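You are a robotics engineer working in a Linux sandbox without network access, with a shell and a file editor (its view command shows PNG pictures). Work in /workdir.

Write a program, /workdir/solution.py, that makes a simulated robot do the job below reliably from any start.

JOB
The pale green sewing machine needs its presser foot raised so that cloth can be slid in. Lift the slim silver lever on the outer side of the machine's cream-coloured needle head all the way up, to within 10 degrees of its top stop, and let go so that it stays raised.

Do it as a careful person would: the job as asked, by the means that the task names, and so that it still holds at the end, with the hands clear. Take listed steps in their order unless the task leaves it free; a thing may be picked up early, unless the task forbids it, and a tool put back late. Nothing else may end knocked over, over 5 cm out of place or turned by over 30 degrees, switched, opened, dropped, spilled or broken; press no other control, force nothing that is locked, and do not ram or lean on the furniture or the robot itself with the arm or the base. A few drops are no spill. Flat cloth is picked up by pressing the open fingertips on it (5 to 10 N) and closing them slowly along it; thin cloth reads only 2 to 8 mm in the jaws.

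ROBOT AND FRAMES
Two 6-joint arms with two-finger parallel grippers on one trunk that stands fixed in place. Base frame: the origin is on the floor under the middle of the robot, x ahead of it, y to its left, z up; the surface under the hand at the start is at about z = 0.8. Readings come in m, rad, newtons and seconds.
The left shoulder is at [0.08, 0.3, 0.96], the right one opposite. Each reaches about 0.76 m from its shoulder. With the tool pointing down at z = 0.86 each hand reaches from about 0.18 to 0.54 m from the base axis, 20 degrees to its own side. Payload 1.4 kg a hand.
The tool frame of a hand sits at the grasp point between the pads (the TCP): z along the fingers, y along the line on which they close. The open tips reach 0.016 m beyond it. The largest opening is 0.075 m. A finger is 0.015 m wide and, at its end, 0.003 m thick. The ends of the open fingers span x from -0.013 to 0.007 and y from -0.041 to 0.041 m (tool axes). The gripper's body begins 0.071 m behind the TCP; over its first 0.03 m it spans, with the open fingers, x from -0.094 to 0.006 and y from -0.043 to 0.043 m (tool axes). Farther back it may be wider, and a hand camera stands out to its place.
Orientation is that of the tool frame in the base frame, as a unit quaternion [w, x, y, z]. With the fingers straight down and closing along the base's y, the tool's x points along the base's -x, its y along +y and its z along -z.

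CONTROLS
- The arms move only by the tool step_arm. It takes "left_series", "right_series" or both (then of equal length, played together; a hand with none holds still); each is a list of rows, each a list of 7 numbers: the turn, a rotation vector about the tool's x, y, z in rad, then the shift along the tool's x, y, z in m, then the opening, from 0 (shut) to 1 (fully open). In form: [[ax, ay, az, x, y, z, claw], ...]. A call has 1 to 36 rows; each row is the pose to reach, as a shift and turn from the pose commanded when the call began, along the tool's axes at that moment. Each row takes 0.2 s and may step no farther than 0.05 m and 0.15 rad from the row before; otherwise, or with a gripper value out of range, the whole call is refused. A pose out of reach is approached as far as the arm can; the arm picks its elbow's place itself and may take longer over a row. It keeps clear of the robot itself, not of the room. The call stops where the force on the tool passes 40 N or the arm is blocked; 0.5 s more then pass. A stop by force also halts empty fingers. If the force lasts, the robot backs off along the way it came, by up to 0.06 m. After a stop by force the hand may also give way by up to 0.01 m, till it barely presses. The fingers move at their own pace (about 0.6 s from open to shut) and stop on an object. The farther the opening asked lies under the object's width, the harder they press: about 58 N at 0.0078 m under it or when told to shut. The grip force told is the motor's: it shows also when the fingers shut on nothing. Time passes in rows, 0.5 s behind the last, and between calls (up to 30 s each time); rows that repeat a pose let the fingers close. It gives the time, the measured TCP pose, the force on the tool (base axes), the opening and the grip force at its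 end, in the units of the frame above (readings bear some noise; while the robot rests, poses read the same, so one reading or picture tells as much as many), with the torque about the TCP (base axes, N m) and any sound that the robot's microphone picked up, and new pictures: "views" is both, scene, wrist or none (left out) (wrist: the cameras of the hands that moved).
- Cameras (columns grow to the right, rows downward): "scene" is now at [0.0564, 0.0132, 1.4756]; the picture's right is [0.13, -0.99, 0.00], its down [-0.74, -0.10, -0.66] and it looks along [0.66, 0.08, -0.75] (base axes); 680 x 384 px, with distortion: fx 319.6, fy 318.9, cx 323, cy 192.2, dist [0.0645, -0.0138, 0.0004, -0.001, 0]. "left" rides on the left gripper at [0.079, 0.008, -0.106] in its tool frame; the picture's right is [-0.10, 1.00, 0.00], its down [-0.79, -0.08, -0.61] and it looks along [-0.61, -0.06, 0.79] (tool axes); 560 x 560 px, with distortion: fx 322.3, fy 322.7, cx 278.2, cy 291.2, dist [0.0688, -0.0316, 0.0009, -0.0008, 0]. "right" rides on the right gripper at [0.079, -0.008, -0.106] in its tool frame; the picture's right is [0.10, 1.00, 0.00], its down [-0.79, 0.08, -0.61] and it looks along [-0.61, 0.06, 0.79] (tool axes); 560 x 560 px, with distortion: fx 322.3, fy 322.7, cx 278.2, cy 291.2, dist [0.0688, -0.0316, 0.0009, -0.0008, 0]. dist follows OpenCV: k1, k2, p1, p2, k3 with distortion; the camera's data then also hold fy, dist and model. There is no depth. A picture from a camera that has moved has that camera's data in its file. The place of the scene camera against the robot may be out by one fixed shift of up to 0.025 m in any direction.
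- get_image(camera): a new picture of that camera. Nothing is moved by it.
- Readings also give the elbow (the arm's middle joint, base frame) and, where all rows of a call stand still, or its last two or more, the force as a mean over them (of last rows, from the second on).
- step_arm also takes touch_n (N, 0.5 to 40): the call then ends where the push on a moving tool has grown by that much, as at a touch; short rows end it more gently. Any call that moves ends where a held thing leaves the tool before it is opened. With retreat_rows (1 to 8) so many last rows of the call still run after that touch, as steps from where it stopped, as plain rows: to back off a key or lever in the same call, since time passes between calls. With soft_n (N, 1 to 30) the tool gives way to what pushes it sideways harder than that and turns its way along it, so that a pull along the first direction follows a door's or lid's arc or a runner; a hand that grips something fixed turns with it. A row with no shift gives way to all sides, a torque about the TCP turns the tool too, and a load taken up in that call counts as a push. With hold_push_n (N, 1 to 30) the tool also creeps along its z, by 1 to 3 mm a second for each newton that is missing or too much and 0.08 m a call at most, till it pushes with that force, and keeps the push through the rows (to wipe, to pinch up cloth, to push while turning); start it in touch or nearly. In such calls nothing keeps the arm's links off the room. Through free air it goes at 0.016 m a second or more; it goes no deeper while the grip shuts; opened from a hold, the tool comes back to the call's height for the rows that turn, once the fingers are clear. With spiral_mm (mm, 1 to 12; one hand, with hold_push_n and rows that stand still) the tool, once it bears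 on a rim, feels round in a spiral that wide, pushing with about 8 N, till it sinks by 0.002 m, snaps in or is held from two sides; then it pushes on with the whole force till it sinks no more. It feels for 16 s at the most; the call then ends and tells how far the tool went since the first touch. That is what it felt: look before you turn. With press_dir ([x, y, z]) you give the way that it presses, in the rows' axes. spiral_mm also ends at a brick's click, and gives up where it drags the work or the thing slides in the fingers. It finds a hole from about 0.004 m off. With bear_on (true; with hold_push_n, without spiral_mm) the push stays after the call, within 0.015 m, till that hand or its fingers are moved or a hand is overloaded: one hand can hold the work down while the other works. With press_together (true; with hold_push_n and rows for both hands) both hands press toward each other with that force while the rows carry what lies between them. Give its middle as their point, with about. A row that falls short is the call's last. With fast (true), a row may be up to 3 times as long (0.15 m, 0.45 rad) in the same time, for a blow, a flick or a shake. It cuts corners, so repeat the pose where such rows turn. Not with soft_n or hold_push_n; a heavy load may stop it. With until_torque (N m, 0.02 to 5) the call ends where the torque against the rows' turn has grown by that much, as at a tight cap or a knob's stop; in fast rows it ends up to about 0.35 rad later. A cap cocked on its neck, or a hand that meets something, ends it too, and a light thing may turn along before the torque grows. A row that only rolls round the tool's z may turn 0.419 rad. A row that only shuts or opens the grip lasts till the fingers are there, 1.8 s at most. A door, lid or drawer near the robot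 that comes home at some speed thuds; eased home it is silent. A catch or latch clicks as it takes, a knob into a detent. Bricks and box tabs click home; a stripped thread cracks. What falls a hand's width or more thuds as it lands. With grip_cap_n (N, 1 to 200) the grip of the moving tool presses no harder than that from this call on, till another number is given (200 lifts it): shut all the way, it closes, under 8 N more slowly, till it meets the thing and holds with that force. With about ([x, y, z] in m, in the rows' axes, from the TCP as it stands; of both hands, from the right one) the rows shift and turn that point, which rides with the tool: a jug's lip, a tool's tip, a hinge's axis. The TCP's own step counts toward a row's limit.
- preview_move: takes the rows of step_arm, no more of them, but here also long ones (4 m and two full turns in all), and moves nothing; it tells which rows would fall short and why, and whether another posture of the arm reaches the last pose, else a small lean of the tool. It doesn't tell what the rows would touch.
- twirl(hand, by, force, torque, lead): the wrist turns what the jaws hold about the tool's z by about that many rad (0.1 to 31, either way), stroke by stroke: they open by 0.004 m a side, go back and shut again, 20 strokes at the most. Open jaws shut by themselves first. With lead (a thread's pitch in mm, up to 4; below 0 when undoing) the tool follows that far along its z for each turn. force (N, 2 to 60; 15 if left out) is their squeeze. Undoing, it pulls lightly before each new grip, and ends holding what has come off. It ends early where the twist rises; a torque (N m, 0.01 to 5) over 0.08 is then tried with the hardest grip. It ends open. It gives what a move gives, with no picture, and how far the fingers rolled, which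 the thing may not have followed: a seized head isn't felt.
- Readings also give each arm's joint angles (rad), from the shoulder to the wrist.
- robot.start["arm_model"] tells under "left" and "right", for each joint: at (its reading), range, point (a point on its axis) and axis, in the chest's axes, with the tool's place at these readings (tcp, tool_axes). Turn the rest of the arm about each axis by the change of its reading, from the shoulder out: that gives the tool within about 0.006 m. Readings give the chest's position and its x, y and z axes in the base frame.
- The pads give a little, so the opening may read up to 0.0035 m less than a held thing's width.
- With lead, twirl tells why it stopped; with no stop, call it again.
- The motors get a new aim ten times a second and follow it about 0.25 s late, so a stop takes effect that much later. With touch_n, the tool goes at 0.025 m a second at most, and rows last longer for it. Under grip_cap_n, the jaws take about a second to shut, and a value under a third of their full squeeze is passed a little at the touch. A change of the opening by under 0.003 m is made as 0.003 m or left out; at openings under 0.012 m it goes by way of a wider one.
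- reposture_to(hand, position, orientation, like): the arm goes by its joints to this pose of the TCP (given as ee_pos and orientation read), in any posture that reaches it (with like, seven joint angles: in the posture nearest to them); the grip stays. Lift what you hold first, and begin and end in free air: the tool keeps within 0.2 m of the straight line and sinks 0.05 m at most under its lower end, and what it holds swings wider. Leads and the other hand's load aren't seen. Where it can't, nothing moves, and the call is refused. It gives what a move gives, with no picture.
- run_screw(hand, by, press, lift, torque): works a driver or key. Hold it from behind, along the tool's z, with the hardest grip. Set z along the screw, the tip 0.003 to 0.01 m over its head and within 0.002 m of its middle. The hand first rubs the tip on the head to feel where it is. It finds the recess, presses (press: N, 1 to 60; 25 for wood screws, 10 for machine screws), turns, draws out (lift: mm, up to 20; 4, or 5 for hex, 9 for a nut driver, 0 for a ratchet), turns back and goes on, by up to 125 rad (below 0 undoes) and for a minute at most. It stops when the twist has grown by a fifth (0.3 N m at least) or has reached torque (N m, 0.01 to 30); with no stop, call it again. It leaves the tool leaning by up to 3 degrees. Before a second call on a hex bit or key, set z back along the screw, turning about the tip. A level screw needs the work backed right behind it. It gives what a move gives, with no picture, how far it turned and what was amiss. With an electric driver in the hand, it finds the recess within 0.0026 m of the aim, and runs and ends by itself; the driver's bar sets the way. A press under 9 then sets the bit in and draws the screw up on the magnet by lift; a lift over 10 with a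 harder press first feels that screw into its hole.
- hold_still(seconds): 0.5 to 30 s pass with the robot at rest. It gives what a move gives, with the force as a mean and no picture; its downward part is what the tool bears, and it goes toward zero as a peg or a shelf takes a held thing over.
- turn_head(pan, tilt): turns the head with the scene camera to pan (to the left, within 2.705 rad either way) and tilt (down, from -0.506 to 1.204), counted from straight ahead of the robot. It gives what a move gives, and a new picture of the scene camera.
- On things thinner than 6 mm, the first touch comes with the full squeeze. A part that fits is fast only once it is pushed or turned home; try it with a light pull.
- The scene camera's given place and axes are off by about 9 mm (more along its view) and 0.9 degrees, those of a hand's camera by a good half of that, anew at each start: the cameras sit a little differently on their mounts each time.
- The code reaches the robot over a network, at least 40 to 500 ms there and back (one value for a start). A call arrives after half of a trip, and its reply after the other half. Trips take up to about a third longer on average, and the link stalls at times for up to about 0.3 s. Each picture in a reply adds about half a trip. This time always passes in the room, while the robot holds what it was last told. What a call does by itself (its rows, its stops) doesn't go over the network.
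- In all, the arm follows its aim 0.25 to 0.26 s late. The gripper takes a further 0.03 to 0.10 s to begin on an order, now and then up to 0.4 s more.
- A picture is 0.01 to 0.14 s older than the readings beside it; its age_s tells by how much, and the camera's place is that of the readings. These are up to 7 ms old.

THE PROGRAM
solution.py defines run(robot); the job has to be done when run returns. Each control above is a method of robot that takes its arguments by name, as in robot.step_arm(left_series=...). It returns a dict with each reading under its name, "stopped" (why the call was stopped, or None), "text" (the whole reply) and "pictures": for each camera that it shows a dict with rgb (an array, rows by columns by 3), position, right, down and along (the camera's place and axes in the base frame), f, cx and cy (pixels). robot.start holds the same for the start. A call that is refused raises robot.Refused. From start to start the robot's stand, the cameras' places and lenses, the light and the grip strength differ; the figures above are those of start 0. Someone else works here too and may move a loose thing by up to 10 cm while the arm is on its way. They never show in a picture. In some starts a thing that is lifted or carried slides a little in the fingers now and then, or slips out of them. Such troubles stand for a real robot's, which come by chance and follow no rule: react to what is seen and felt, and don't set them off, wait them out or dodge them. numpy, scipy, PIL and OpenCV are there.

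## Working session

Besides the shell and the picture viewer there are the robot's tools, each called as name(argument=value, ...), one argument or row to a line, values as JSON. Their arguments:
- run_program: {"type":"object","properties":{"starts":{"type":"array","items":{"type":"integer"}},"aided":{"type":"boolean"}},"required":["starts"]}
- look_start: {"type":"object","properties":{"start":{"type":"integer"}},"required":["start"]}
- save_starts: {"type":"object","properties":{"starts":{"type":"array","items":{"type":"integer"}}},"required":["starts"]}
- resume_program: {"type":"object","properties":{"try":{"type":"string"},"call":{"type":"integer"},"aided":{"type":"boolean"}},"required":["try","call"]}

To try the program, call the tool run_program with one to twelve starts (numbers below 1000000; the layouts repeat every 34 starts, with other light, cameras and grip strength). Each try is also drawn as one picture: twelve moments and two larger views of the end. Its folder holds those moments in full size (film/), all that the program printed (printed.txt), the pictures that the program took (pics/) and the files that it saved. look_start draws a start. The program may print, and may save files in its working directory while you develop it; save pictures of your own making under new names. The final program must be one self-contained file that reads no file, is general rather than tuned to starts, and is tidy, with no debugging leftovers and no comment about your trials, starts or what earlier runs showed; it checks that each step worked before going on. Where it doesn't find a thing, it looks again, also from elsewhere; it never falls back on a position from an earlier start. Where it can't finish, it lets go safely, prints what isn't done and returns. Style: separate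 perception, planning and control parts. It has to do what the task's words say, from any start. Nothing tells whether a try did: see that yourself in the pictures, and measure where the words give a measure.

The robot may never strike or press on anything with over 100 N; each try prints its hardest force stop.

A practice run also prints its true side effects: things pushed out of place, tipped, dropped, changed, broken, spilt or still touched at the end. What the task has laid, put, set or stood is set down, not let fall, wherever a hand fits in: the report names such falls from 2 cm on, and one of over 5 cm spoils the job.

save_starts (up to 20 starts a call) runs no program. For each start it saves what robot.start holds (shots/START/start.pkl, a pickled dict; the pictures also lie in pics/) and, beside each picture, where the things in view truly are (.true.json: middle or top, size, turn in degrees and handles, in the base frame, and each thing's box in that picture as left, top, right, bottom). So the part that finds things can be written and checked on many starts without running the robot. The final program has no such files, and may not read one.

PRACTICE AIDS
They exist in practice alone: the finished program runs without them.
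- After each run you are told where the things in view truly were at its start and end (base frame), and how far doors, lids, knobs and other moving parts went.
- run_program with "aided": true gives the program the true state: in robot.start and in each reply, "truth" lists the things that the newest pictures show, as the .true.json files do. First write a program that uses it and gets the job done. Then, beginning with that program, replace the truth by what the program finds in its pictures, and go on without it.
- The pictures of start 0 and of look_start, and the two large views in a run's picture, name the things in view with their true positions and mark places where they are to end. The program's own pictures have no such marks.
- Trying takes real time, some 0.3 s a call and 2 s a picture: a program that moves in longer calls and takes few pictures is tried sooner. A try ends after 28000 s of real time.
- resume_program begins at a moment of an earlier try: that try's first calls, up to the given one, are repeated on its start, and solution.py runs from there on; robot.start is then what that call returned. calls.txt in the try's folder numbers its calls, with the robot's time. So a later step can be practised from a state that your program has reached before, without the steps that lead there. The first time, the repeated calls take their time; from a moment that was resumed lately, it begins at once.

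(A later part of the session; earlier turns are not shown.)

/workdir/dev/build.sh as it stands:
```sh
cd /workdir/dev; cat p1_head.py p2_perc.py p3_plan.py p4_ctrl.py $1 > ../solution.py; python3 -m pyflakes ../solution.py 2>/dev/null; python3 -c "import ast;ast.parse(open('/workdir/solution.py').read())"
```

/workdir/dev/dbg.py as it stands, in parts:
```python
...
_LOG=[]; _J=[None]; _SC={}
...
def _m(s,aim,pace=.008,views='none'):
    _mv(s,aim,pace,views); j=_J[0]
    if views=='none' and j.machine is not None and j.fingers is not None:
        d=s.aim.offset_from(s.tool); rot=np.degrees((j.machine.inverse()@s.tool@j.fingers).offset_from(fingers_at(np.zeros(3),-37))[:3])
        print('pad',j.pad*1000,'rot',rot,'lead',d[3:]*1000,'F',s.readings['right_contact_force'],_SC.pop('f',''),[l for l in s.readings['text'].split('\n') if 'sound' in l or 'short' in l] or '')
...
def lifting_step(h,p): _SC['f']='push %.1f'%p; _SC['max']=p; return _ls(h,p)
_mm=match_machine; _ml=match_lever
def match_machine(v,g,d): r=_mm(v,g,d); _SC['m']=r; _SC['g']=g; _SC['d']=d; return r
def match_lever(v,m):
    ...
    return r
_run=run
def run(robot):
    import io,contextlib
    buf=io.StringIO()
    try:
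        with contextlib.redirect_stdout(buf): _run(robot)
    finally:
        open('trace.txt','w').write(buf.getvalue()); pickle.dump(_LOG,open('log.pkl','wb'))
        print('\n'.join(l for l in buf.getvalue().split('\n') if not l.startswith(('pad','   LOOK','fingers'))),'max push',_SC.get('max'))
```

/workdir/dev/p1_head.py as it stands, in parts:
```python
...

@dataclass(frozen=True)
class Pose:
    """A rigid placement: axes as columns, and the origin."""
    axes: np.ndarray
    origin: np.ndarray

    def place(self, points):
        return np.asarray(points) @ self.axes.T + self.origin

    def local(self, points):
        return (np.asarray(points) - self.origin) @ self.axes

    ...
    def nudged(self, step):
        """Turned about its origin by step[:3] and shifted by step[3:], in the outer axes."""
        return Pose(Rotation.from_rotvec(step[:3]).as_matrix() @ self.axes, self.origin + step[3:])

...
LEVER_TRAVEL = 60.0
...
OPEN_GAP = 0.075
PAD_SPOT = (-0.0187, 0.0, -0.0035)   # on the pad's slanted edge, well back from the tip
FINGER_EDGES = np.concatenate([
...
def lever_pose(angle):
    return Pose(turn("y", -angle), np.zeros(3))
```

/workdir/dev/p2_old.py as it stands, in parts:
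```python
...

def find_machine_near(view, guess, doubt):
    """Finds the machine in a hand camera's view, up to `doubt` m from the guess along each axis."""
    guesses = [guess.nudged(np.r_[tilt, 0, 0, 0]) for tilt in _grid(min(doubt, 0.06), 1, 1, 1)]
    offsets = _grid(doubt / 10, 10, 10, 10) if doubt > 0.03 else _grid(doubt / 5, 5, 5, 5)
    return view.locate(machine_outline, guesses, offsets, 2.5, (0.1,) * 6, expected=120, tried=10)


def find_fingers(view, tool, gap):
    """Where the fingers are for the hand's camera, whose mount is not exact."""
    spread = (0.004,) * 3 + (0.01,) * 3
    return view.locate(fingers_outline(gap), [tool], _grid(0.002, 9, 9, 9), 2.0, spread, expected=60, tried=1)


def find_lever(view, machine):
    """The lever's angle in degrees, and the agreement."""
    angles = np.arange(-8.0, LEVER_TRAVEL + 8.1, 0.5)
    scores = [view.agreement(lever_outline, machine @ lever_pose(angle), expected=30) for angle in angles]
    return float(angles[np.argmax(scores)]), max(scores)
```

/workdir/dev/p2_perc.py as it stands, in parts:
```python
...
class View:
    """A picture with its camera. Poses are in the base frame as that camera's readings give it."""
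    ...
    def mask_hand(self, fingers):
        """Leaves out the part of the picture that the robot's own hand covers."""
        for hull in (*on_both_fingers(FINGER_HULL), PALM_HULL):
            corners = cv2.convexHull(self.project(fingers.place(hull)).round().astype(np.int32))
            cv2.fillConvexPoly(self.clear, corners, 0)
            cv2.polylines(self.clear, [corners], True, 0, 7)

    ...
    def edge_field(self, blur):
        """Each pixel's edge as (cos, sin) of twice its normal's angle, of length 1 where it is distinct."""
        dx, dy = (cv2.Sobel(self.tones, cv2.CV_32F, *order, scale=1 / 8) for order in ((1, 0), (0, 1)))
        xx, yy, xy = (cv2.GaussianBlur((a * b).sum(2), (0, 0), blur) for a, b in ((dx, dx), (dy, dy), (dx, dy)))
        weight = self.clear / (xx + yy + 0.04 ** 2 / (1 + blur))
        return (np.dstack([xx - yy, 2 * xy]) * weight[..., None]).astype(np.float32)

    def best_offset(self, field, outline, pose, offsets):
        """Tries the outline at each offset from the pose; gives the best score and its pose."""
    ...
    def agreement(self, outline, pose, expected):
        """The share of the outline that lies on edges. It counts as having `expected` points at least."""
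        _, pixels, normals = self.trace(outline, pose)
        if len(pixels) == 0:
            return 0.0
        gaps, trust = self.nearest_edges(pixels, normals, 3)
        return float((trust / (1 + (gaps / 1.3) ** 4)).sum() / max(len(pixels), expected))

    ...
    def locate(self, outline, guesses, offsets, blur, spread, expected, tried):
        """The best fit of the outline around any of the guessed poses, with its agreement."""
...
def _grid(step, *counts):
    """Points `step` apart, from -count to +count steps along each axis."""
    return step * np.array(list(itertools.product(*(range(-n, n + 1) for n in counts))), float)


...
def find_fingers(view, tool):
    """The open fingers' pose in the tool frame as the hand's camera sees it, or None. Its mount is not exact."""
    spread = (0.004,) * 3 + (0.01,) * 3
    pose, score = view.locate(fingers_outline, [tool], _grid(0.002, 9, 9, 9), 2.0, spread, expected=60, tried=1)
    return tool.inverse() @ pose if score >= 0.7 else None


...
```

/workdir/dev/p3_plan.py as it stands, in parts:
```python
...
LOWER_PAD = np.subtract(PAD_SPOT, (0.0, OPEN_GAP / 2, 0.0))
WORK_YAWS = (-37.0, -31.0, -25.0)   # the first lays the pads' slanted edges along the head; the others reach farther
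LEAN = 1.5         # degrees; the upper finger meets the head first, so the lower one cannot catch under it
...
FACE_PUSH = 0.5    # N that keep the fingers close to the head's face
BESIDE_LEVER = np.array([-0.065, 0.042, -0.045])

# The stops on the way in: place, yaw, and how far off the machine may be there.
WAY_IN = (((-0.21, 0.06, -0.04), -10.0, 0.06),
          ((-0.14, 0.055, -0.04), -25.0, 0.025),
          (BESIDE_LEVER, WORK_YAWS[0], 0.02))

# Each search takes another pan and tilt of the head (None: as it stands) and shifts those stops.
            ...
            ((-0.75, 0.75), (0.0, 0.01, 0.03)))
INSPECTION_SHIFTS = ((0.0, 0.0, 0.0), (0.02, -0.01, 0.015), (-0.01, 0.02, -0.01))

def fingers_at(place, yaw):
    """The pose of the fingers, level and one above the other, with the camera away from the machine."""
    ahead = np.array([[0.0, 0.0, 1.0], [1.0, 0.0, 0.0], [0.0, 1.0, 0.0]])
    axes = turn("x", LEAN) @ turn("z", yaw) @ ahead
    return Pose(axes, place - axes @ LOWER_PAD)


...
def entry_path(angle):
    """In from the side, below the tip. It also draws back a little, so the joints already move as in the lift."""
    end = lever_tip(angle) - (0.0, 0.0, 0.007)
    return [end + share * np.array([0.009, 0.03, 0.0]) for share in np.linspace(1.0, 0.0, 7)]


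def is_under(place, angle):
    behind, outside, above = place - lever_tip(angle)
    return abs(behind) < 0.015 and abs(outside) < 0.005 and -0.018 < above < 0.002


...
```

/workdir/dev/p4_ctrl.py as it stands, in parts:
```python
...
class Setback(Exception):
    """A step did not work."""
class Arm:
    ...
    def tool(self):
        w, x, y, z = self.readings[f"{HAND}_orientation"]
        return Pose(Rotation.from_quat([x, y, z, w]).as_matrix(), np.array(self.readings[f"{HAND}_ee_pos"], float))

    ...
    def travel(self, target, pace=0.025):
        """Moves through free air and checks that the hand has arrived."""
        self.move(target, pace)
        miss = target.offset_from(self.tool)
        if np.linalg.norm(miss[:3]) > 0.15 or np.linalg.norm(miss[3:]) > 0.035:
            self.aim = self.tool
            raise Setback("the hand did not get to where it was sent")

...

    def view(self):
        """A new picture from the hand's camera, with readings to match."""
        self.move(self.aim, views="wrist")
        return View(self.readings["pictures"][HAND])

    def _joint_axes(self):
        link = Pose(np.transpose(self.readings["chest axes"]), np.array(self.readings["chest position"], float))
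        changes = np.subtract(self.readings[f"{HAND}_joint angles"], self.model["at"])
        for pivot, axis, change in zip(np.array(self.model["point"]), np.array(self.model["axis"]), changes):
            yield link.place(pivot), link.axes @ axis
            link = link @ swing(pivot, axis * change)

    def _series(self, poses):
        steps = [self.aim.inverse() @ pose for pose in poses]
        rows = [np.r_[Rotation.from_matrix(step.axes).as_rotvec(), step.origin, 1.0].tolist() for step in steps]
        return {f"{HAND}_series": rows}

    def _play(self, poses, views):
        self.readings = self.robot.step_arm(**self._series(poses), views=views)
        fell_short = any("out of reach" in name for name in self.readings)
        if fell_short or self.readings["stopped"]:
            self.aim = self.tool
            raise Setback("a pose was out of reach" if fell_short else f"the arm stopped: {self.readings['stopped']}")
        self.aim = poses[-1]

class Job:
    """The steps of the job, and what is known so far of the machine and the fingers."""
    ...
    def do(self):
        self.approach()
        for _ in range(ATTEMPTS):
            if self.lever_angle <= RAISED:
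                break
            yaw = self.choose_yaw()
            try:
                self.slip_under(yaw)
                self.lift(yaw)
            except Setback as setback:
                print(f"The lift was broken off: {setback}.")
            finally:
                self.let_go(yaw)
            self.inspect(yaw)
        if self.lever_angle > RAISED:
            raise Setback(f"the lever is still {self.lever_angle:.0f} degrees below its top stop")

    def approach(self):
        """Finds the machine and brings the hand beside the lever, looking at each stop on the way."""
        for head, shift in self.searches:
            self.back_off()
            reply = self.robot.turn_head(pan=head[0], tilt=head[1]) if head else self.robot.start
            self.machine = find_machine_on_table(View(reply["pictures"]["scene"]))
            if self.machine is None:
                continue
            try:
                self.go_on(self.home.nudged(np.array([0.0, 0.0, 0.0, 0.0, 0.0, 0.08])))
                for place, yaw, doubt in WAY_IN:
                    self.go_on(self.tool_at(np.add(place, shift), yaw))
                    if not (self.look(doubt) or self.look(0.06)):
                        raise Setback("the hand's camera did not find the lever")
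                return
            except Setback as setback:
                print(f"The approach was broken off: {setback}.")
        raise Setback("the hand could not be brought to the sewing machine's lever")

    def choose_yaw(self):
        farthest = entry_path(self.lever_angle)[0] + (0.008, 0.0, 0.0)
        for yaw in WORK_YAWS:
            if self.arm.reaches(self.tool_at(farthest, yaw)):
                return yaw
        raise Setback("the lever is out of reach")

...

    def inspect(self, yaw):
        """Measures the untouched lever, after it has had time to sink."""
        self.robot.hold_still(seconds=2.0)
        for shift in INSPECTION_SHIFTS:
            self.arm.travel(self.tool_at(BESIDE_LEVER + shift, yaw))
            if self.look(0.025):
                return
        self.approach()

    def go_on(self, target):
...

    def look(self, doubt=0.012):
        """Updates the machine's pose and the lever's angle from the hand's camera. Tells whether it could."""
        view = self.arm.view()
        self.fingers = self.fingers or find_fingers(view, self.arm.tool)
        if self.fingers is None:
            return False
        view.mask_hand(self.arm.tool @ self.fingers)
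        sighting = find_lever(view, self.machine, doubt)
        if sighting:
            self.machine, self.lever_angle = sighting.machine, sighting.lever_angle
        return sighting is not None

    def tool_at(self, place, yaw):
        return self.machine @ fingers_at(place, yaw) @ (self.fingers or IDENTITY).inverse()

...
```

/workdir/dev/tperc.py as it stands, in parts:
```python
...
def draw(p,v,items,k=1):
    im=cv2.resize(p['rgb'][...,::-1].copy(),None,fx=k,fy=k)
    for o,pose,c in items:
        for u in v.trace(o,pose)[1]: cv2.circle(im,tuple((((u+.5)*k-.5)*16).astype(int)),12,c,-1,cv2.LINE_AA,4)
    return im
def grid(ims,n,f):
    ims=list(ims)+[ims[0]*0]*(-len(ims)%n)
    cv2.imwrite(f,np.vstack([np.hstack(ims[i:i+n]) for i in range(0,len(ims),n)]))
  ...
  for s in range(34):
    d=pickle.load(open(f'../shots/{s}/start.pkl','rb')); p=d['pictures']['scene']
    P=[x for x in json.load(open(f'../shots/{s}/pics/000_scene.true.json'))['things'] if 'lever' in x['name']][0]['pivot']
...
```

run_program(
  starts=[2,3,4,5],
  aided=true,
)

```text
start 2: the program ran to its end; ended at 106 s after 83 calls; force stops 0; side effects: none; picture: runs/008_start2/film.png
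truly, at the start (base frame, m): presser foot lever middle [0.725, -0.088, 0.978], turned to 60.0 degrees (shut 0.0, open 60.0); quilt block middle [0.567, -0.372, 0.801], its own corners [[0.488, -0.32, 0.801], [0.517, -0.445, 0.801], [0.642, -0.422, 0.801], [0.614, -0.297, 0.801]], 100% lying open; quilt block middle [0.572, -0.212, 0.801], its own corners [[0.5, -0.152, 0.801], [0.513, -0.279, 0.801], [0.641, -0.272, 0.801], [0.628, -0.144, 0.802]], 100% lying open; thimble middle [0.523, -0.48, 0.811], turned -90.0 degrees; wool pressing mat middle [0.638, 0.24, 0.806], turned -90.0 degrees; bobbin drawer middle [0.668, -0.24, 0.82], slid to 0.0 (shut 0.0, open 0.062); thread spool middle [0.538, -0.57, 0.822], turned -90.0 degrees; quilt block middle [0.581, -0.053, 0.801], its own corners [[0.518, 0.016, 0.801], [0.515, -0.112, 0.801], [0.642, -0.12, 0.801], [0.645, 0.008, 0.801]], 100% lying open; stitch dial middle [0.672, -0.43, 0.99], turned to 0.0 degrees (shut 0.0, open 120.0); sew key middle [0.693, -0.335, 1.032], slid to -0.0 (shut 0.0, open 0.004); sewing machine middle [0.738, -0.285, 0.946], turned -90.0 degrees; thread spool middle [0.548, -0.615, 0.822], turned -90.0 degrees; needle bar middle [0.718, -0.138, 0.942], slid to -0.0 (shut 0.0, open 0.02); presser foot middle [0.738, -0.135, 0.893], slid to 0.011 (shut 0.0, open 0.012); thread spool middle [0.738, -0.41, 1.097], turned -90.0 degrees; handwheel middle [0.738, -0.5, 1.02], turned to -0.0 degrees (shut 0.0, open 360.0)
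truly, at the end (base frame, m): presser foot lever middle [0.713, -0.088, 1.0], turned to 0.0 degrees (shut 0.0, open 60.0); quilt block middle [0.581, -0.053, 0.801], its own corners [[0.518, 0.016, 0.801], [0.515, -0.112, 0.801], [0.642, -0.12, 0.801], [0.645, 0.008, 0.801]], 100% lying open; needle bar middle [0.718, -0.138, 0.942], slid to -0.0 (shut 0.0, open 0.02); wool pressing mat middle [0.638, 0.24, 0.806], turned -90.0 degrees; presser foot middle [0.738, -0.135, 0.904], slid to 0.0 (shut 0.0, open 0.012); quilt block middle [0.572, -0.212, 0.801], its own corners [[0.5, -0.152, 0.801], [0.513, -0.279, 0.801], [0.641, -0.272, 0.801], [0.628, -0.144, 0.802]], 100% lying open; bobbin drawer middle [0.668, -0.24, 0.82], slid to 0.0 (shut 0.0, open 0.062); sew key middle [0.693, -0.335, 1.032], slid to -0.0 (shut 0.0, open 0.004); sewing machine middle [0.738, -0.285, 0.946], turned -90.0 degrees; quilt block middle [0.567, -0.372, 0.801], its own corners [[0.488, -0.32, 0.801], [0.517, -0.445, 0.801], [0.642, -0.422, 0.801], [0.614, -0.297, 0.801]], 100% lying open; stitch dial middle [0.672, -0.43, 0.99], turned to 0.0 degrees (shut 0.0, open 120.0)
truly, parts that move: presser foot lever turns from 0 (shut) to 60 (open) degrees: 60 at the start, -0 to 60 on the way, 0 at the end; bobbin drawer slides from 0 (shut) to 62 (open) mm: 0 at the start, 0 to 0 on the way, 0 at the end; stitch dial turns from 0 (shut) to 120 (open) degrees: 0 at the start, 0 to 0 on the way, 0 at the end; sew key slides from 0 (shut) to 4 (open) mm: -0 at the start, -0 to -0 on the way, -0 at the end; needle bar slides from 0 (shut) to 20 (open) mm: -0 at the start, -0 to -0 on the way, -0 at the end; presser foot slides from 0 (shut) to 12 (open) mm: 11 at the start, 0 to 11 on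 the way, 0 at the end; handwheel turns from 0 (shut) to 360 (open) degrees: -0 at the start, -0 to -0 on the way, -0 at the end; iron heat dial turns from 0 (shut) to 270 (open) degrees: 0 at the start, 0 to 0 on the way, 0 at the end
The lift was broken off: the finger did not get under the lever.
The lift was broken off: the finger did not get under the lever.
The lift was broken off: the finger did not get under the lever.
Done: the lever stays raised, 0 degrees from its top stop.
 max push 6.0

start 3: the program ran to its end; ended at 75 s after 25 calls; force stops 0; side effects: none; picture: runs/008_start3/film.png
truly, at the start (base frame, m): presser foot lever middle [0.675, -0.138, 0.978], turned to 60.0 degrees (shut 0.0, open 60.0); quilt block middle [0.522, -0.262, 0.801], its own corners [[0.45, -0.202, 0.801], [0.463, -0.329, 0.801], [0.591, -0.322, 0.801], [0.578, -0.194, 0.802]], 100% lying open; quilt block middle [0.517, -0.422, 0.801], its own corners [[0.438, -0.37, 0.801], [0.467, -0.495, 0.801], [0.592, -0.472, 0.801], [0.564, -0.347, 0.801]], 100% lying open; bobbin drawer middle [0.618, -0.29, 0.82], slid to 0.0 (shut 0.0, open 0.062); wool pressing mat middle [0.588, 0.19, 0.806], turned -90.0 degrees; bobbin middle [0.632, -0.29, 0.826], turned -90.0 degrees; thimble middle [0.473, -0.53, 0.811], turned -90.0 degrees; quilt block middle [0.531, -0.103, 0.801], its own corners [[0.468, -0.034, 0.801], [0.465, -0.162, 0.801], [0.592, -0.17, 0.801], [0.595, -0.042, 0.801]], 100% lying open; sewing machine switch middle [0.609, -0.5, 0.867], turned to -0.0 degrees (shut 0.0, open 44.0); sew key middle [0.643, -0.385, 1.032], slid to -0.0 (shut 0.0, open 0.004); needle bar middle [0.668, -0.188, 0.942], slid to -0.0 (shut 0.0, open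 0.02); sewing machine middle [0.688, -0.335, 0.946], turned -90.0 degrees; stitch dial middle [0.622, -0.48, 0.99], turned to 0.0 degrees (shut 0.0, open 120.0); presser foot middle [0.688, -0.185, 0.893], slid to 0.011 (shut 0.0, open 0.012); thread spool middle [0.688, -0.46, 1.097], turned -90.0 degrees; handwheel middle [0.688, -0.55, 1.02], turned to -0.0 degrees (shut 0.0, open 360.0)
truly, at the end (base frame, m): presser foot lever middle [0.675, -0.138, 0.978], turned to 60.0 degrees (shut 0.0, open 60.0); wool pressing mat middle [0.588, 0.19, 0.806], turned -90.0 degrees; quilt block middle [0.531, -0.103, 0.801], its own corners [[0.468, -0.034, 0.801], [0.465, -0.162, 0.801], [0.592, -0.17, 0.801], [0.595, -0.042, 0.801]], 100% lying open; needle bar middle [0.668, -0.188, 0.942], slid to -0.0 (shut 0.0, open 0.02); presser foot middle [0.688, -0.185, 0.893], slid to 0.011 (shut 0.0, open 0.012); quilt block middle [0.522, -0.262, 0.801], its own corners [[0.45, -0.202, 0.801], [0.463, -0.329, 0.801], [0.591, -0.322, 0.801], [0.578, -0.194, 0.802]], 100% lying open; bobbin drawer middle [0.618, -0.29, 0.82], slid to 0.0 (shut 0.0, open 0.062); sew key middle [0.643, -0.385, 1.032], slid to -0.0 (shut 0.0, open 0.004); sewing machine middle [0.688, -0.335, 0.946], turned -90.0 degrees
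truly, parts that move: presser foot lever turns from 0 (shut) to 60 (open) degrees: 60 at the start, 60 to 60 on the way, 60 at the end; bobbin drawer slides from 0 (shut) to 62 (open) mm: 0 at the start, 0 to 0 on the way, 0 at the end; sewing machine switch turns from 0 (shut) to 44 (open) degrees: -0 at the start, -0 to -0 on the way, -0 at the end; sew key slides from 0 (shut) to 4 (open) mm: -0 at the start, -0 to -0 on the way, -0 at the end; needle bar slides from 0 (shut) to 20 (open) mm: -0 at the start, -0 to -0 on the way, -0 at the end; stitch dial turns from 0 (shut) to 120 (open) degrees: 0 at the start, 0 to 0 on the way, 0 at the end; presser foot slides from 0 (shut) to 12 (open) mm: 11 at the start, 11 to 11 on the way, 11 at the end; handwheel turns from 0 (shut) to 360 (open) degrees: -0 at the start, -0 to -0 on the way, -0 at the end
The approach was broken off: the hand's camera did not find the lever.
The approach was broken off: the hand's camera did not find the lever.
The approach was broken off: the hand's camera did not find the lever.
The approach was broken off: the hand's camera did not find the lever.
Not done: the presser foot is not known to be raised, as the hand could not be brought to the sewing machine's lever.
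 max push None

start 4: the program ran to its end; ended at 50 s after 35 calls; force stops 0; side effects: none; picture: runs/008_start4/film.png
truly, at the start (base frame, m): presser foot lever middle [0.725, -0.138, 0.978], turned to 60.0 degrees (shut 0.0, open 60.0); quilt block middle [0.572, -0.262, 0.801], its own corners [[0.5, -0.202, 0.801], [0.513, -0.329, 0.801], [0.641, -0.322, 0.801], [0.628, -0.194, 0.802]], 100% lying open; quilt block middle [0.567, -0.422, 0.801], its own corners [[0.488, -0.37, 0.801], [0.517, -0.495, 0.801], [0.642, -0.472, 0.801], [0.614, -0.347, 0.801]], 100% lying open; thimble middle [0.523, -0.53, 0.811], turned -90.0 degrees; wool pressing mat middle [0.638, 0.19, 0.806], turned -90.0 degrees; bobbin drawer middle [0.668, -0.29, 0.82], slid to 0.0 (shut 0.0, open 0.062); quilt block middle [0.581, -0.103, 0.801], its own corners [[0.518, -0.034, 0.801], [0.515, -0.162, 0.801], [0.642, -0.17, 0.801], [0.645, -0.042, 0.801]], 100% lying open; sewing machine switch middle [0.659, -0.5, 0.867], turned to -0.0 degrees (shut 0.0, open 44.0); sew key middle [0.693, -0.385, 1.032], slid to -0.0 (shut 0.0, open 0.004); stitch dial middle [0.672, -0.48, 0.99], turned to 0.0 degrees (shut 0.0, open 120.0); needle bar middle [0.718, -0.188, 0.942], slid to -0.0 (shut 0.0, open 0.02); sewing machine middle [0.738, -0.335, 0.946], turned -90.0 degrees; presser foot middle [0.738, -0.185, 0.893], slid to 0.011 (shut 0.0, open 0.012); thread spool middle [0.738, -0.46, 1.097], turned -90.0 degrees; handwheel middle [0.738, -0.55, 1.02], turned to -0.0 degrees (shut 0.0, open 360.0)
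truly, at the end (base frame, m): presser foot lever middle [0.713, -0.138, 1.0], turned to 0.0 degrees (shut 0.0, open 60.0); quilt block middle [0.581, -0.103, 0.801], its own corners [[0.518, -0.034, 0.801], [0.515, -0.162, 0.801], [0.642, -0.17, 0.801], [0.645, -0.042, 0.801]], 100% lying open; needle bar middle [0.718, -0.188, 0.942], slid to -0.0 (shut 0.0, open 0.02); presser foot middle [0.738, -0.185, 0.904], slid to 0.0 (shut 0.0, open 0.012); wool pressing mat middle [0.638, 0.19, 0.806], turned -90.0 degrees; quilt block middle [0.572, -0.262, 0.801], its own corners [[0.5, -0.202, 0.801], [0.513, -0.329, 0.801], [0.641, -0.322, 0.801], [0.628, -0.194, 0.802]], 100% lying open; bobbin drawer middle [0.668, -0.29, 0.82], slid to 0.0 (shut 0.0, open 0.062); sew key middle [0.693, -0.385, 1.032], slid to -0.0 (shut 0.0, open 0.004); sewing machine middle [0.738, -0.335, 0.946], turned -90.0 degrees; quilt block middle [0.567, -0.422, 0.801], its own corners [[0.488, -0.37, 0.801], [0.517, -0.495, 0.801], [0.642, -0.472, 0.801], [0.614, -0.347, 0.801]], 100% lying open; stitch dial middle [0.672, -0.48, 0.99], turned to 0.0 degrees (shut 0.0, open 120.0)
truly, parts that move: presser foot lever turns from 0 (shut) to 60 (open) degrees: 60 at the start, -0 to 60 on the way, 0 at the end; bobbin drawer slides from 0 (shut) to 62 (open) mm: 0 at the start, 0 to 0 on the way, 0 at the end; sewing machine switch turns from 0 (shut) to 44 (open) degrees: -0 at the start, -0 to -0 on the way, -0 at the end; sew key slides from 0 (shut) to 4 (open) mm: -0 at the start, -0 to -0 on the way, -0 at the end; stitch dial turns from 0 (shut) to 120 (open) degrees: 0 at the start, 0 to 0 on the way, 0 at the end; needle bar slides from 0 (shut) to 20 (open) mm: -0 at the start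, -0 to -0 on the way, -0 at the end; presser foot slides from 0 (shut) to 12 (open) mm: 11 at the start, 0 to 11 on the way, 0 at the end; handwheel turns from 0 (shut) to 360 (open) degrees: -0 at the start, -0 to -0 on the way, -0 at the end
Done: the lever stays raised, 0 degrees from its top stop.
 max push 6.0

start 5: the program ran to its end; ended at 49 s after 37 calls; force stops 0; side effects: none; picture: runs/008_start5/film.png
truly, at the start (base frame, m): presser foot lever middle [0.725, -0.088, 0.978], turned to 60.0 degrees (shut 0.0, open 60.0); quilt block middle [0.567, -0.372, 0.801], its own corners [[0.488, -0.32, 0.801], [0.517, -0.445, 0.801], [0.642, -0.422, 0.801], [0.614, -0.297, 0.801]], 100% lying open; quilt block middle [0.572, -0.212, 0.801], its own corners [[0.5, -0.152, 0.801], [0.513, -0.279, 0.801], [0.641, -0.272, 0.801], [0.628, -0.144, 0.802]], 100% lying open; thimble middle [0.523, -0.48, 0.811], turned -90.0 degrees; wool pressing mat middle [0.638, 0.24, 0.806], turned -90.0 degrees; bobbin drawer middle [0.668, -0.24, 0.82], slid to 0.0 (shut 0.0, open 0.062); thread spool middle [0.538, -0.57, 0.822], turned -90.0 degrees; quilt block middle [0.581, -0.053, 0.801], its own corners [[0.518, 0.016, 0.801], [0.515, -0.112, 0.801], [0.642, -0.12, 0.801], [0.645, 0.008, 0.801]], 100% lying open; stitch dial middle [0.672, -0.43, 0.99], turned to 0.0 degrees (shut 0.0, open 120.0); sew key middle [0.693, -0.335, 1.032], slid to -0.0 (shut 0.0, open 0.004); sewing machine middle [0.738, -0.285, 0.946], turned -90.0 degrees; thread spool middle [0.548, -0.615, 0.822], turned -90.0 degrees; needle bar middle [0.718, -0.138, 0.942], slid to -0.0 (shut 0.0, open 0.02); presser foot middle [0.738, -0.135, 0.893], slid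 to 0.011 (shut 0.0, open 0.012); thread spool middle [0.538, -0.66, 0.822], turned -90.0 degrees; thread spool middle [0.738, -0.41, 1.097], turned -90.0 degrees
truly, at the end (base frame, m): presser foot lever middle [0.712, -0.088, 1.0], turned to 0.0 degrees (shut 0.0, open 60.0); quilt block middle [0.581, -0.053, 0.801], its own corners [[0.518, 0.016, 0.801], [0.515, -0.112, 0.801], [0.642, -0.12, 0.801], [0.645, 0.008, 0.801]], 100% lying open; needle bar middle [0.718, -0.138, 0.942], slid to -0.0 (shut 0.0, open 0.02); presser foot middle [0.738, -0.135, 0.904], slid to 0.0 (shut 0.0, open 0.012); wool pressing mat middle [0.638, 0.24, 0.806], turned -90.0 degrees; quilt block middle [0.572, -0.212, 0.801], its own corners [[0.5, -0.152, 0.801], [0.513, -0.279, 0.801], [0.641, -0.272, 0.801], [0.628, -0.144, 0.802]], 100% lying open; bobbin drawer middle [0.668, -0.24, 0.82], slid to 0.0 (shut 0.0, open 0.062); bobbin middle [0.682, -0.24, 0.826], turned -90.0 degrees; sew key middle [0.693, -0.335, 1.032], slid to -0.0 (shut 0.0, open 0.004); sewing machine middle [0.738, -0.285, 0.946], turned -90.0 degrees; quilt block middle [0.567, -0.372, 0.801], its own corners [[0.488, -0.32, 0.801], [0.517, -0.445, 0.801], [0.642, -0.422, 0.801], [0.614, -0.297, 0.801]], 100% lying open; stitch dial middle [0.672, -0.43, 0.99], turned to 0.0 degrees (shut 0.0, open 120.0); thread spool middle [0.738, -0.41, 1.097], turned -90.0 degrees
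truly, parts that move: presser foot lever turns from 0 (shut) to 60 (open) degrees: 60 at the start, -0 to 60 on the way, 0 at the end; bobbin drawer slides from 0 (shut) to 62 (open) mm: 0 at the start, 0 to 0 on the way, 0 at the end; stitch dial turns from 0 (shut) to 120 (open) degrees: 0 at the start, 0 to 0 on the way, 0 at the end; sew key slides from 0 (shut) to 4 (open) mm: -0 at the start, -0 to -0 on the way, -0 at the end; needle bar slides from 0 (shut) to 20 (open) mm: -0 at the start, -0 to -0 on the way, -0 at the end; presser foot slides from 0 (shut) to 12 (open) mm: 11 at the start, 0 to 11 on the way, 0 at the end; handwheel turns from 0 (shut) to 360 (open) degrees: -0 at the start, -0 to -0 on the way, -0 at the end; iron heat dial turns from 0 (shut) to 270 (open) degrees: 0 at the start, 0 to 0 on the way, 0 at the end
Done: the lever stays raised, 0 degrees from its top stop.
 max push 6.0
```

```bash
cd /workdir; head -48 runs/008_start2/trace.txt | cut -c1-110; echo; grep -v '^pad' runs/008_start3/trace.txt; for s in 4 5; do grep -v '^pad' runs/008_start$s/trace.txt; done
cd dev; cat > showlog.py <<'EOF'
import sys
from tperc import *
ims=[]
for a in sys.argv[1:]:
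    d,_,sel=a.partition(':')
    L=pickle.load(open(f'/workdir/runs/{d}/log.pkl','rb'))
    for i,e in enumerate(L):
        if sel and str(i) not in sel.split(','): continue
        p=e['reply']['pictures']['right']; v=View(p); m=Pose(*e['m'])
        im=draw(p,v,[(machine_outline,m,(0,0,255))])[40:420,:480].copy()
        cv2.putText(im,f"{d[4:]}:{i} {e['ms']:.2f} {e['lever'][0]:.0f} {e['lever'][1]:.2f}",(5,20),0,.7,(0,255,255),2); ims.append(im)
grid(ims,4,'/workdir/pics/z.png')
EOF
python3 showlog.py 008_start3:0,2,4,6 008_start2:2,3,4,7
```

```text
fingers [-3.5 -3.4 -2.1]
pad [-326.5 -260.4  -56.4] rot [-48.5  95.6  98.2] lead [ 0.8 -0.7  5.9] F [-1.7, 0.5, -2.5]  
pad [-211.2   57.7  -39.5] rot [-0.  -0.6 27.1] lead [ 1.2  2.2 -0.4] F [-4.3, -5.7, 1.6]  
   LOOK 0.71 lever 56 0.67 [60.0] PAD [-203.7   73.    -9.4] moved [ -6.  -11.3 -34.6]
pad [-141.1   55.1  -33.7] rot [ 0.  -0.8 12.6] lead [ 1.5 -0.2 -6.5] F [-6.9, -4.6, 1.0]  
   LOOK 0.71 lever 60 0.58 [60.0] PAD [-142.5   56.2  -36.7] moved [ 1.2 -2.2  2.7]
pad [-65.1  43.9 -37.2] rot [-0.  -0.1  0.6] lead [ 0.2 -2.2 -7.9] F [-9.7, -6.7, 1.6]  
   LOOK 0.73 lever 59 0.84 [60.0] PAD [-62.4  42.2 -40.3] moved [-2.8  1.9  3.9]
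pad [-17.1  32.3 -48.8] rot [ 0.3 -0.9  5.6] lead [ 1.5 -1.9 -7.7] F [-12.7, -6.4, 0.9]  
pad [-18.   24.2 -71.7] rot [-0.8  1.1  6.2] lead [ 1.5 -1.9  8.5] F [-7.8, -3.9, -0.3]  
pad [-18.9  19.1 -60.5] rot [-0.3  0.4  6.1] lead [ 1.2 -1.3 13. ] F [9.8, 6.3, -2.7]  
   LOOK 0.67 lever 60 0.90 [60.0] PAD [-20.1  19.7 -62.1] moved [ 1.2 -0.8  1.3]
pad [-18.9  15.  -53.8] rot [-0.1 -0.5  6. ] lead [-0.1 -1.3 10.8] F [11.3, 7.0, -3.5]  
pad [-21.8  10.3 -55.7] rot [ 0.3 -0.2  5.8] lead [-0.2 -1.4 10.2] F [7.8, 5.2, -2.0]  
pad [-23.9   5.2 -57.1] rot [-0.  -0.2  6.3] lead [ 0.4 -1.6 11.1] F [4.9, 3.3, -1.4]  
pad [-25.3   4.6 -57.2] rot [-0.1  0.1  6.9] lead [ 1.  -6.5 12.2] F [-1.8, 0.9, -1.7]  
   LOOK 0.75 lever 60 0.85 [60.0] PAD [-25.1   5.8 -55.6] moved [-0.3 -0.8 -1.4]
The lift was broken off: the finger did not get under the lever.
pad [-24.5   7.4 -55.6] rot [ 1.1 -1.1  7.5] lead [  0.4  -1.3 -15.5] F [-6.9, -4.1, 2.9]  
pad [-23.4  40.  -58.1] rot [ 0.6 -1.1  6.3] lead [-0.4  2.4 -7.9] F [-10.1, -7.0, 1.3]  
pad [-64.   41.7 -51.2] rot [-0.1  0.2  6.2] lead [-1.1  0.2  6.3] F [11.1, 7.1, -2.3]  
   LOOK 0.69 lever 59 0.86 [60.0] PAD [-62.4  37.6 -52.3] moved [-1.1  3.5 -0.1]
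pad [-16.5  32.5 -51.2] rot [ 0.3 -0.7  6.1] lead [ 0.9 -2.2 -5.3] F [0.2, 1.4, -1.5]  
pad [-16.2  24.6 -62. ] rot [-0.2  0.2  5.7] lead [-0.5 -2.   0.7] F [3.0, 1.5, -0.5]  
pad [-19.5  19.5 -67.7] rot [-0.7  1.2  6. ] lead [-0.7 -2.1 12.8] F [9.5, 5.9, -1.0]  
   LOOK 0.67 lever 60 0.91 [60.0] PAD [-21.3  22.1 -69.4] moved [ 1.8 -3.   1.4]
pad [-20.7  14.9 -54.9] rot [-0.1 -0.3  5.8] lead [-0.4 -1.9 11.6] F [6.7, 4.6, -1.2]  
pad [-22.3   9.9 -55.5] rot [ 0.  -0.2  6.2] lead [ 0.1 -1.9 10.8] F [8.8, 5.2, -2.0]  
pad [-23.1   5.8 -56.3] rot [ 0.1 -0.4  6.4] lead [ 0.1 -2.8 10.9] F [11.5, 7.5, -3.2]  
pad [-25.2   4.9 -56.3] rot [0.  0.2 6.7] lead [ 0.3 -7.9 11. ] F [9.8, 5.9, -1.8]  
   LOOK 0.70 lever 59 0.81 [60.0] PAD [-24.5   5.6 -55.4] moved [-1.  -0.3 -1. ]
The lift was broken off: the finger did not get under the lever.
pad [-24.1   7.3 -57.6] rot [ 0.9 -0.2  6.9] lead [  0.2  -1.4 -13.1] F [-3.7, -0.9, 2.0]  
pad [-24.2  41.1 -59.6] rot [ 0.7 -0.9  6.1] lead [ 0.5  1.4 -8.4] F [-13.6, -8.8, 1.8]  
pad [-63.4  43.1 -53.4] rot [-0.2  0.5  6.2] lead [-1.9 -1.3  8.7] F [9.1, 6.1, -3.2]  
   LOOK 0.69 lever 60 0.88 [60.0] PAD [-62.2  40.1 -54.3] moved [-0.8  3.3 -0.2]
pad [-17.5  30.9 -52.1] rot [ 0.  -0.4  5.7] lead [ 2.5 -0.8 -4.7] F [-12.2, -7.3, 1.6]  
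pad [-13.9  26.  -52.6] rot [ 0.3 -0.5  5.9] lead [-0.  -1.5 -8.9] F [2.8, 1.9, 0.9]  
pad [-18.4  18.3 -80.1] rot [-0.8  1.8  6.2] lead [-0.5 -0.6 15.4] F [8.1, 4.5, -2.1]  
   LOOK 0.72 lever 60 0.93 [60.0] PAD [-17.   20.9 -82.2] moved [-1.9 -3.3  2. ]
pad [-20.7  15.9 -50.9] rot [-0.  -0.4  5.9] lead [ 0.8 -1.4  9.7] F [13.9, 8.4, -3.1]  
pad [-20.5  10.3 -56.6] rot [-0.  -0.3  5.9] lead [ 0.3 -1.7  9.6] F [7.1, 5.2, -1.3]  
pad [-22.6   6.  -56.6] rot [ 0.2 -0.1  6.5] lead [ 0.5 -2.7  9.6] F [13.8, 8.7, -3.8]  
pad [-24.6   4.7 -57.9] rot [-0.1 -0.1  7. ] lead [ 1.5 -7.7 10.8] F [2.0, 1.5, -0.4]  
   LOOK 0.71 lever 59 0.91 [60.0] PAD [-27.1   7.4 -55.1] moved [ 2.3 -2.8 -2.6]
The lift was broken off: the finger did not get under the lever.
pad [-27.    8.9 -58.1] rot [ 0.6 -0.9  8.1] lead [  0.7  -1.3 -12.4] F [5.4, 2.8, 0.1]  
pad [-25.5  41.2 -60.8] rot [ 0.4 -0.6  6.2] lead [-1.1  1.1 -7.5] F [-14.3, -7.5, 1.9]  

fingers [ 2.4 -5.7 11.6]
   LOOK 0.71 lever 60 0.41 [60.0] PAD [-229.5   75.9  -35.9] moved [ 19.3 -17.2  -8.8]
   LOOK 0.73 lever 60 0.41 [60.0] PAD [-229.7   76.   -36.1] moved [ 19.5 -17.3  -8.7]
The approach was broken off: the hand's camera did not find the lever.
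   LOOK 0.65 lever 50 0.42 [60.0] PAD [-224.   101.1  -13.8] moved [ 15.2 -20.2  -8.5]
   LOOK 0.66 lever 60 0.41 [60.0] PAD [-224.   101.2  -14. ] moved [ 15.2 -20.2  -8.5]
The approach was broken off: the hand's camera did not find the lever.
   LOOK 0.70 lever 52 0.39 [60.0] PAD [-255.9  105.   -46. ] moved [ 25.7 -17.6  -9.2]
   LOOK 0.71 lever 60 0.35 [60.0] PAD [-255.8  105.   -46. ] moved [ 25.7 -17.5  -9.1]
The approach was broken off: the hand's camera did not find the lever.
   LOOK 0.64 lever 50 0.43 [60.0] PAD [-223.2   97.8    3.6] moved [ 13.2 -25.9 -17. ]
   LOOK 0.64 lever 60 0.47 [60.0] PAD [-223.1   97.8    3.7] moved [ 13.1 -25.8 -17.1]
The approach was broken off: the hand's camera did not find the lever.
Not done: the presser foot is not known to be raised, as the hand could not be brought to the sewing machine's lever.
fingers [ 5.  -0.5  1.1]
   LOOK 0.70 lever 57 0.59 [60.0] PAD [-220.8   60.7  -16.5] moved [  7.5  -5.5 -32.9]
   LOOK 0.64 lever 60 0.73 [60.0] PAD [-146.1   61.7  -40.2] moved [ 2.1 -5.1  5.4]
   LOOK 0.71 lever 60 0.81 [60.0] PAD [-66.6  43.6 -44. ] moved [1.1 1.1 4.6]
   LOOK 0.72 lever 60 0.94 [60.0] PAD [-19.7  19.3 -72.6] moved [ 1.3 -0.7  1.6]
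   LOOK 0.72 lever 59 0.85 [60.0] PAD [-23.2   1.1 -55.6] moved [-1.   0.2 -0.2]
   LOOK 0.69 lever 1 0.66 [-0.0] PAD [-57.8   2.9  -4.2] moved [ 2.2 -3.   0.7]
   LOOK 0.78 lever 0 0.66 [0.0] PAD [-58.3  34.7 -33.3] moved [-4.   6.9 -1.2]
Done: the lever stays raised, 0 degrees from its top stop.
fingers [-0.4  1.7  0.4]
   LOOK 0.78 lever 60 0.78 [60.0] PAD [-219.7   36.7  -14.9] moved [  8.4  23.4 -28.7]
   LOOK 0.69 lever 59 0.87 [60.0] PAD [-143.7   59.5  -37.5] moved [ 1.2 -3.9  3.6]
   LOOK 0.69 lever 60 0.92 [60.0] PAD [-66.1  42.  -40.6] moved [-0.7  2.   2.5]
   LOOK 0.71 lever 60 0.93 [60.0] PAD [-15.8  19.4 -71.6] moved [-2.2 -0.5  1.8]
   LOOK 0.71 lever 60 0.74 [60.0] PAD [-27.    4.9 -55.8] moved [ 2.7 -0.4 -2.1]
   LOOK 0.64 lever 1 0.72 [-0.0] PAD [-57.7   0.6  -4.9] moved [ 1.6 -2.8  1.3]
   LOOK 0.73 lever 0 0.84 [0.0] PAD [-60.   34.9 -30. ] moved [-3.7  6.8 -1.8]
Done: the lever stays raised, 0 degrees from its top stop.
```

View /workdir/pics/z.png

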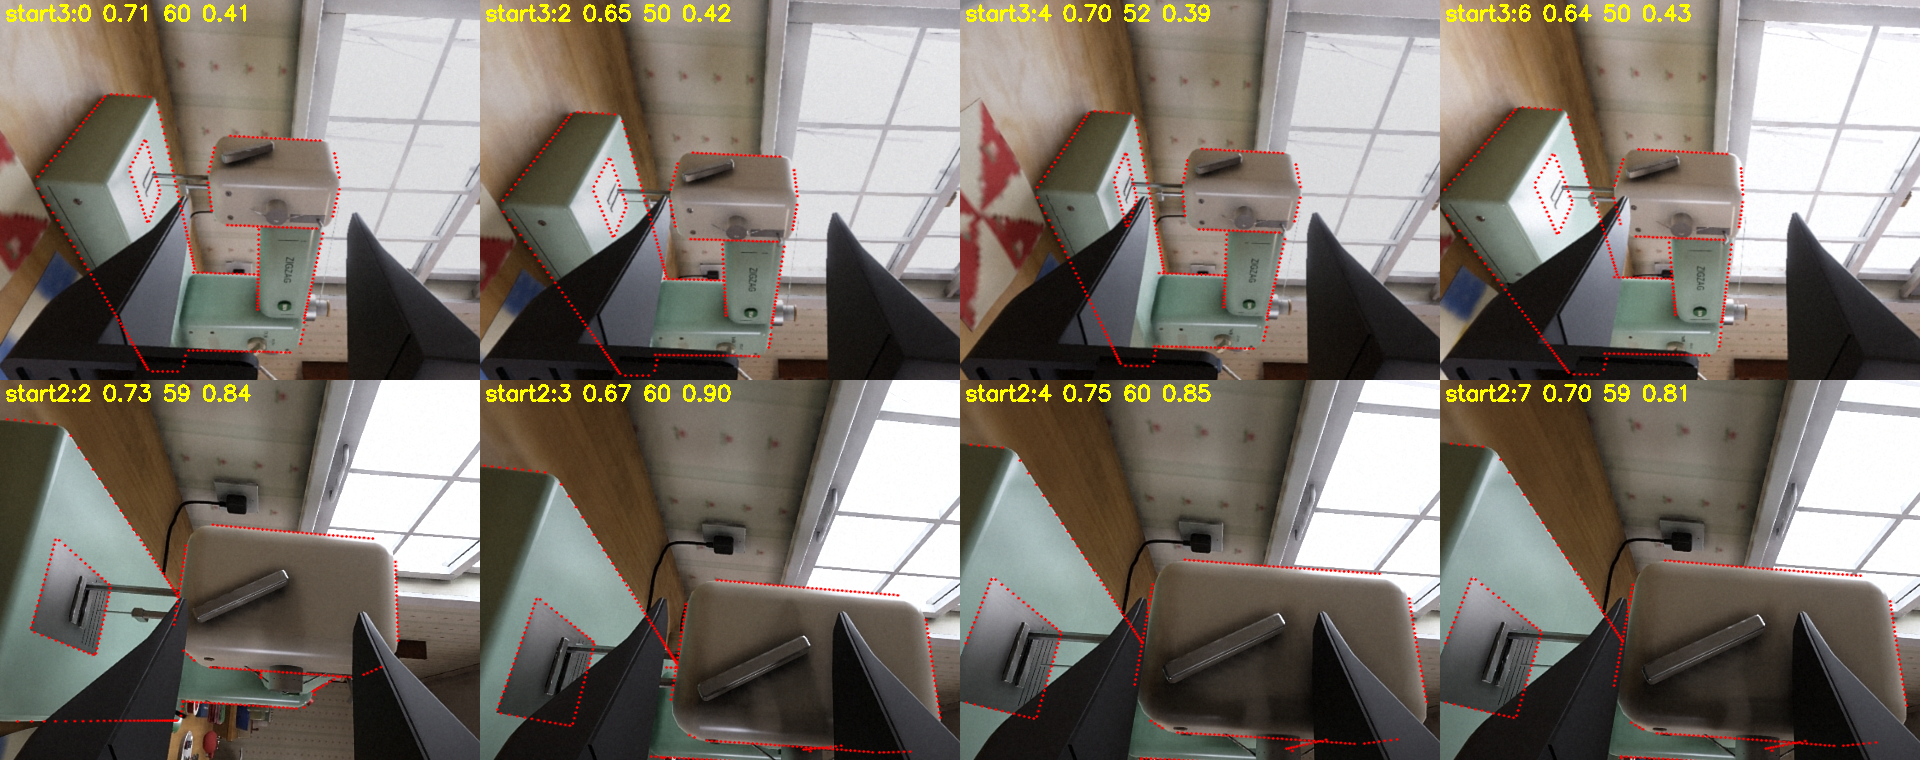

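```bash
cd /workdir/dev; python3 - <<'EOF'
def sub(f,*pairs):
    s=open(f).read()
    for a,b in pairs:
        assert s.count(a)==1,(f,a,s.count(a)); s=s.replace(a,b)
    open(f,'w').write(s)
sub('p1_head.py',('PAD_SPOT = (-0.0187, 0.0, -0.0035)','PAD_SPOT = (-0.0175, 0.0, -0.002)'))
s=open('p2_perc.py').read()
s=s.replace('''@dataclass(frozen=True)
class Sighting:
    machine: Pose
    lever_angle: float


''','')
s=s[:s.index('def match_machine')]+'''def find_machine_near(view, guess, doubt):
    """The machine's pose in a hand camera's view, up to `doubt` m from the guess along each axis, or None."""
    guesses = [guess.nudged(np.r_[tilt, 0, 0, 0]) for tilt in _grid(doubt, 1, 1, 1)]
    offsets = _grid(doubt / 10, 10, 10, 10) if doubt > 0.03 else _grid(doubt / 5, 5, 5, 5)
    pose, score = view.locate(machine_outline, guesses, offsets, 2.5, (0.1,) * 6, expected=120, tried=10)
    return pose if score >= 0.55 else None


def find_lever(view, machine):
    """The lever's angle in degrees, seen from close by, or None. Its pivot may lie a little off the machine's."""
    field = view.edge_field(1.0)
    shifts = _grid(0.0006, 6, 0, 6) @ machine.axes.T
    angles = np.arange(-8.0, LEVER_TRAVEL + 8.1)
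    fits = [view.best_offset(field, lever_outline, machine @ lever_pose(angle), shifts)[1] for angle in angles]
    scores = [view.agreement(lever_outline, fit, expected=30) for fit in fits]
    return float(np.clip(angles[np.argmax(scores)], 0.0, LEVER_TRAVEL)) if max(scores) >= 0.5 else None

'''
open('p2_perc.py','w').write(s)
sub('p3_plan.py',
("WORK_YAWS = (-37.0, -31.0, -25.0)   # the first lays the pads' slanted edges along the head; the others reach farther",
 "WORK_YAWS = (-42.0, -39.0, -36.0, -32.0)   # the first lays the fingers' slanted edges along the head, the others reach farther"),
('''    return [end + share * np.array([0.009, 0.03, 0.0]) for share in np.linspace(1.0, 0.0, 7)]''',
 '''    return [end + share * np.array([0.005, 0.024, 0.0]) for share in np.linspace(1.0, 0.0, 7)]'''),
('abs(outside) < 0.005','abs(outside) < 0.008'),
('''# The stops on the way in: place, yaw, and how far off the machine may be there.
WAY_IN = (((-0.21, 0.06, -0.04), -10.0, 0.06),
          ((-0.14, 0.055, -0.04), -25.0, 0.025),
          (BESIDE_LEVER, WORK_YAWS[0], 0.02))
''','''# The stops on the way there: place, yaw, and how far off the machine may be expected.
WAY_IN = (((-0.21, 0.06, -0.04), -10.0, 0.06), ((-0.14, 0.055, -0.04), -25.0, 0.025))
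'''),
("INSPECTION_SHIFTS = ((0.0, 0.0, 0.0), (0.02, -0.01, 0.015), (-0.01, 0.02, -0.01))","INSPECTION_SHIFTS = ((0.0, 0.0, 0.0), (0.02, -0.01, 0.015), (0.01, 0.015, -0.01))"),
)
sub('p4_ctrl.py',
('''                    if not (self.look(doubt) or self.look(0.06)):
                        raise Setback("the hand's camera did not find the lever")
                return
''','''                    self.find_machine(doubt)
                self.way_back.append(self.arm.aim)
                self.inspect()
                return
'''),
('''            self.inspect(yaw)
        if''','''            self.robot.hold_still(seconds=2.0)
            try:
                self.inspect()
            except Setback:
                self.approach()
        if'''),
('+ (0.008, 0.0, 0.0)','+ (0.005, 0.0, 0.0)'),
('''    def inspect(self, yaw):
        """Measures the untouched lever, after it has had time to sink."""
        self.robot.hold_still(seconds=2.0)
        for shift in INSPECTION_SHIFTS:
            self.arm.travel(self.tool_at(BESIDE_LEVER + shift, yaw))
            if self.look(0.025):
                return
        self.approach()
''','''    def inspect(self):
        """Measures the untouched lever from beside it."""
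        for shift in INSPECTION_SHIFTS:
            self.arm.travel(self.tool_at(BESIDE_LEVER + shift, INSPECTION_YAW))
            if self.look(0.025) or self.look(0.06):
                return
        raise Setback("the hand's camera did not find the lever")
'''),
('''    def look(self, doubt=0.012):
        """Updates the machine's pose and the lever's angle from the hand's camera. Tells whether it could."""
        view = self.arm.view()
        self.fingers = self.fingers or find_fingers(view, self.arm.tool)
        if self.fingers is None:
            return False
        view.mask_hand(self.arm.tool @ self.fingers)
        sighting = find_lever(view, self.machine, doubt)
        if sighting:
            self.machine, self.lever_angle = sighting.machine, sighting.lever_angle
        return sighting is not None
''','''    def view(self):
        view = self.arm.view()
        self.fingers = self.fingers or find_fingers(view, self.arm.tool)
        if self.fingers is None:
            raise Setback("the hand's camera did not find the fingers")
        view.mask_hand(self.arm.tool @ self.fingers)
        return view

    def find_machine(self, doubt):
        machine = (find_machine_near(self.view(), self.machine, doubt)
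                   or find_machine_near(self.view(), self.machine, 0.06))
        if machine is None:
            raise Setback("the hand's camera did not find the machine")
        self.machine = machine

    def look(self, doubt=0.012):
        """Updates the machine's pose and the lever's angle if both are seen, and tells whether they are."""
        view = self.view()
        machine = find_machine_near(view, self.machine, doubt)
        angle = find_lever(view, machine) if machine else None
        if angle is not None:
            self.machine, self.lever_angle = machine, angle
        return angle is not None
'''))
sub('p3_plan.py',('BESIDE_LEVER = np.array([-0.065, 0.042, -0.045])\n','BESIDE_LEVER = np.array([-0.06, 0.042, -0.045])\nINSPECTION_YAW = -38.0\n'))
d=open('dbg.py').read()
i=d.index('_mm=match_machine'); j=d.index('_run=run')
d=d[:i]+'''_ag=View.agreement
def _a(s,o,p,expected):
    r=_ag(s,o,p,expected); k=o.__name__
    if r>_SC.get(k,(-1,))[0]: _SC[k]=(r,p)
    return r
View.agreement=_a
_mm=find_machine_near; _ml=find_lever
def find_machine_near(v,g,d):
    _SC.pop('machine_outline',0); r=_mm(v,g,d); sc,m=_SC['machine_outline']; j=_J[0]
    print('   LOOK %.2f'%sc,'PAD',m.local((j.arm.tool@j.fingers).place(LOWER_PAD))*1000,'moved',(m.origin-g.origin)*1000)
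    _LOG.append(dict(reply=j.arm.readings,guess=(g.axes,g.origin),doubt=d,m=(m.axes,m.origin),f=(j.fingers.axes,j.fingers.origin),ms=sc,lever=(-1,0)))
    return r
def find_lever(v,m):
    _SC.pop('lever_outline',0); r=_ml(v,m); rd=_J[0].arm.readings
    print('   LOOK      lever',r,'%.2f'%_SC['lever_outline'][0],[t['now'] for t in rd.get('truth',[]) if 'lever' in t['name']])
    _LOG[-1]['lever']=(-1 if r is None else r,_SC['lever_outline'][0])
    return r
_cy=Job.choose_yaw
def _c(s): y=_cy(s); _SC['yaw']=y; return y
Job.choose_yaw=_c
'''+d[j:]
d=d.replace("fingers_at(np.zeros(3),-37)","fingers_at(np.zeros(3),_SC.get('yaw',-42))").replace("'max push',_SC.get('max'))","'max push',_SC.get('max'),'yaw',_SC.get('yaw'),'min machine %.2f'%min([e['ms'] for e in _LOG]+[9]),'lever',[(e['lever'][0],round(e['lever'][1],2)) for e in _LOG if e['lever'][1]])")
open('dbg.py','w').write(d)
EOF
sh build.sh dbg.py
```

```text
(no output)
```

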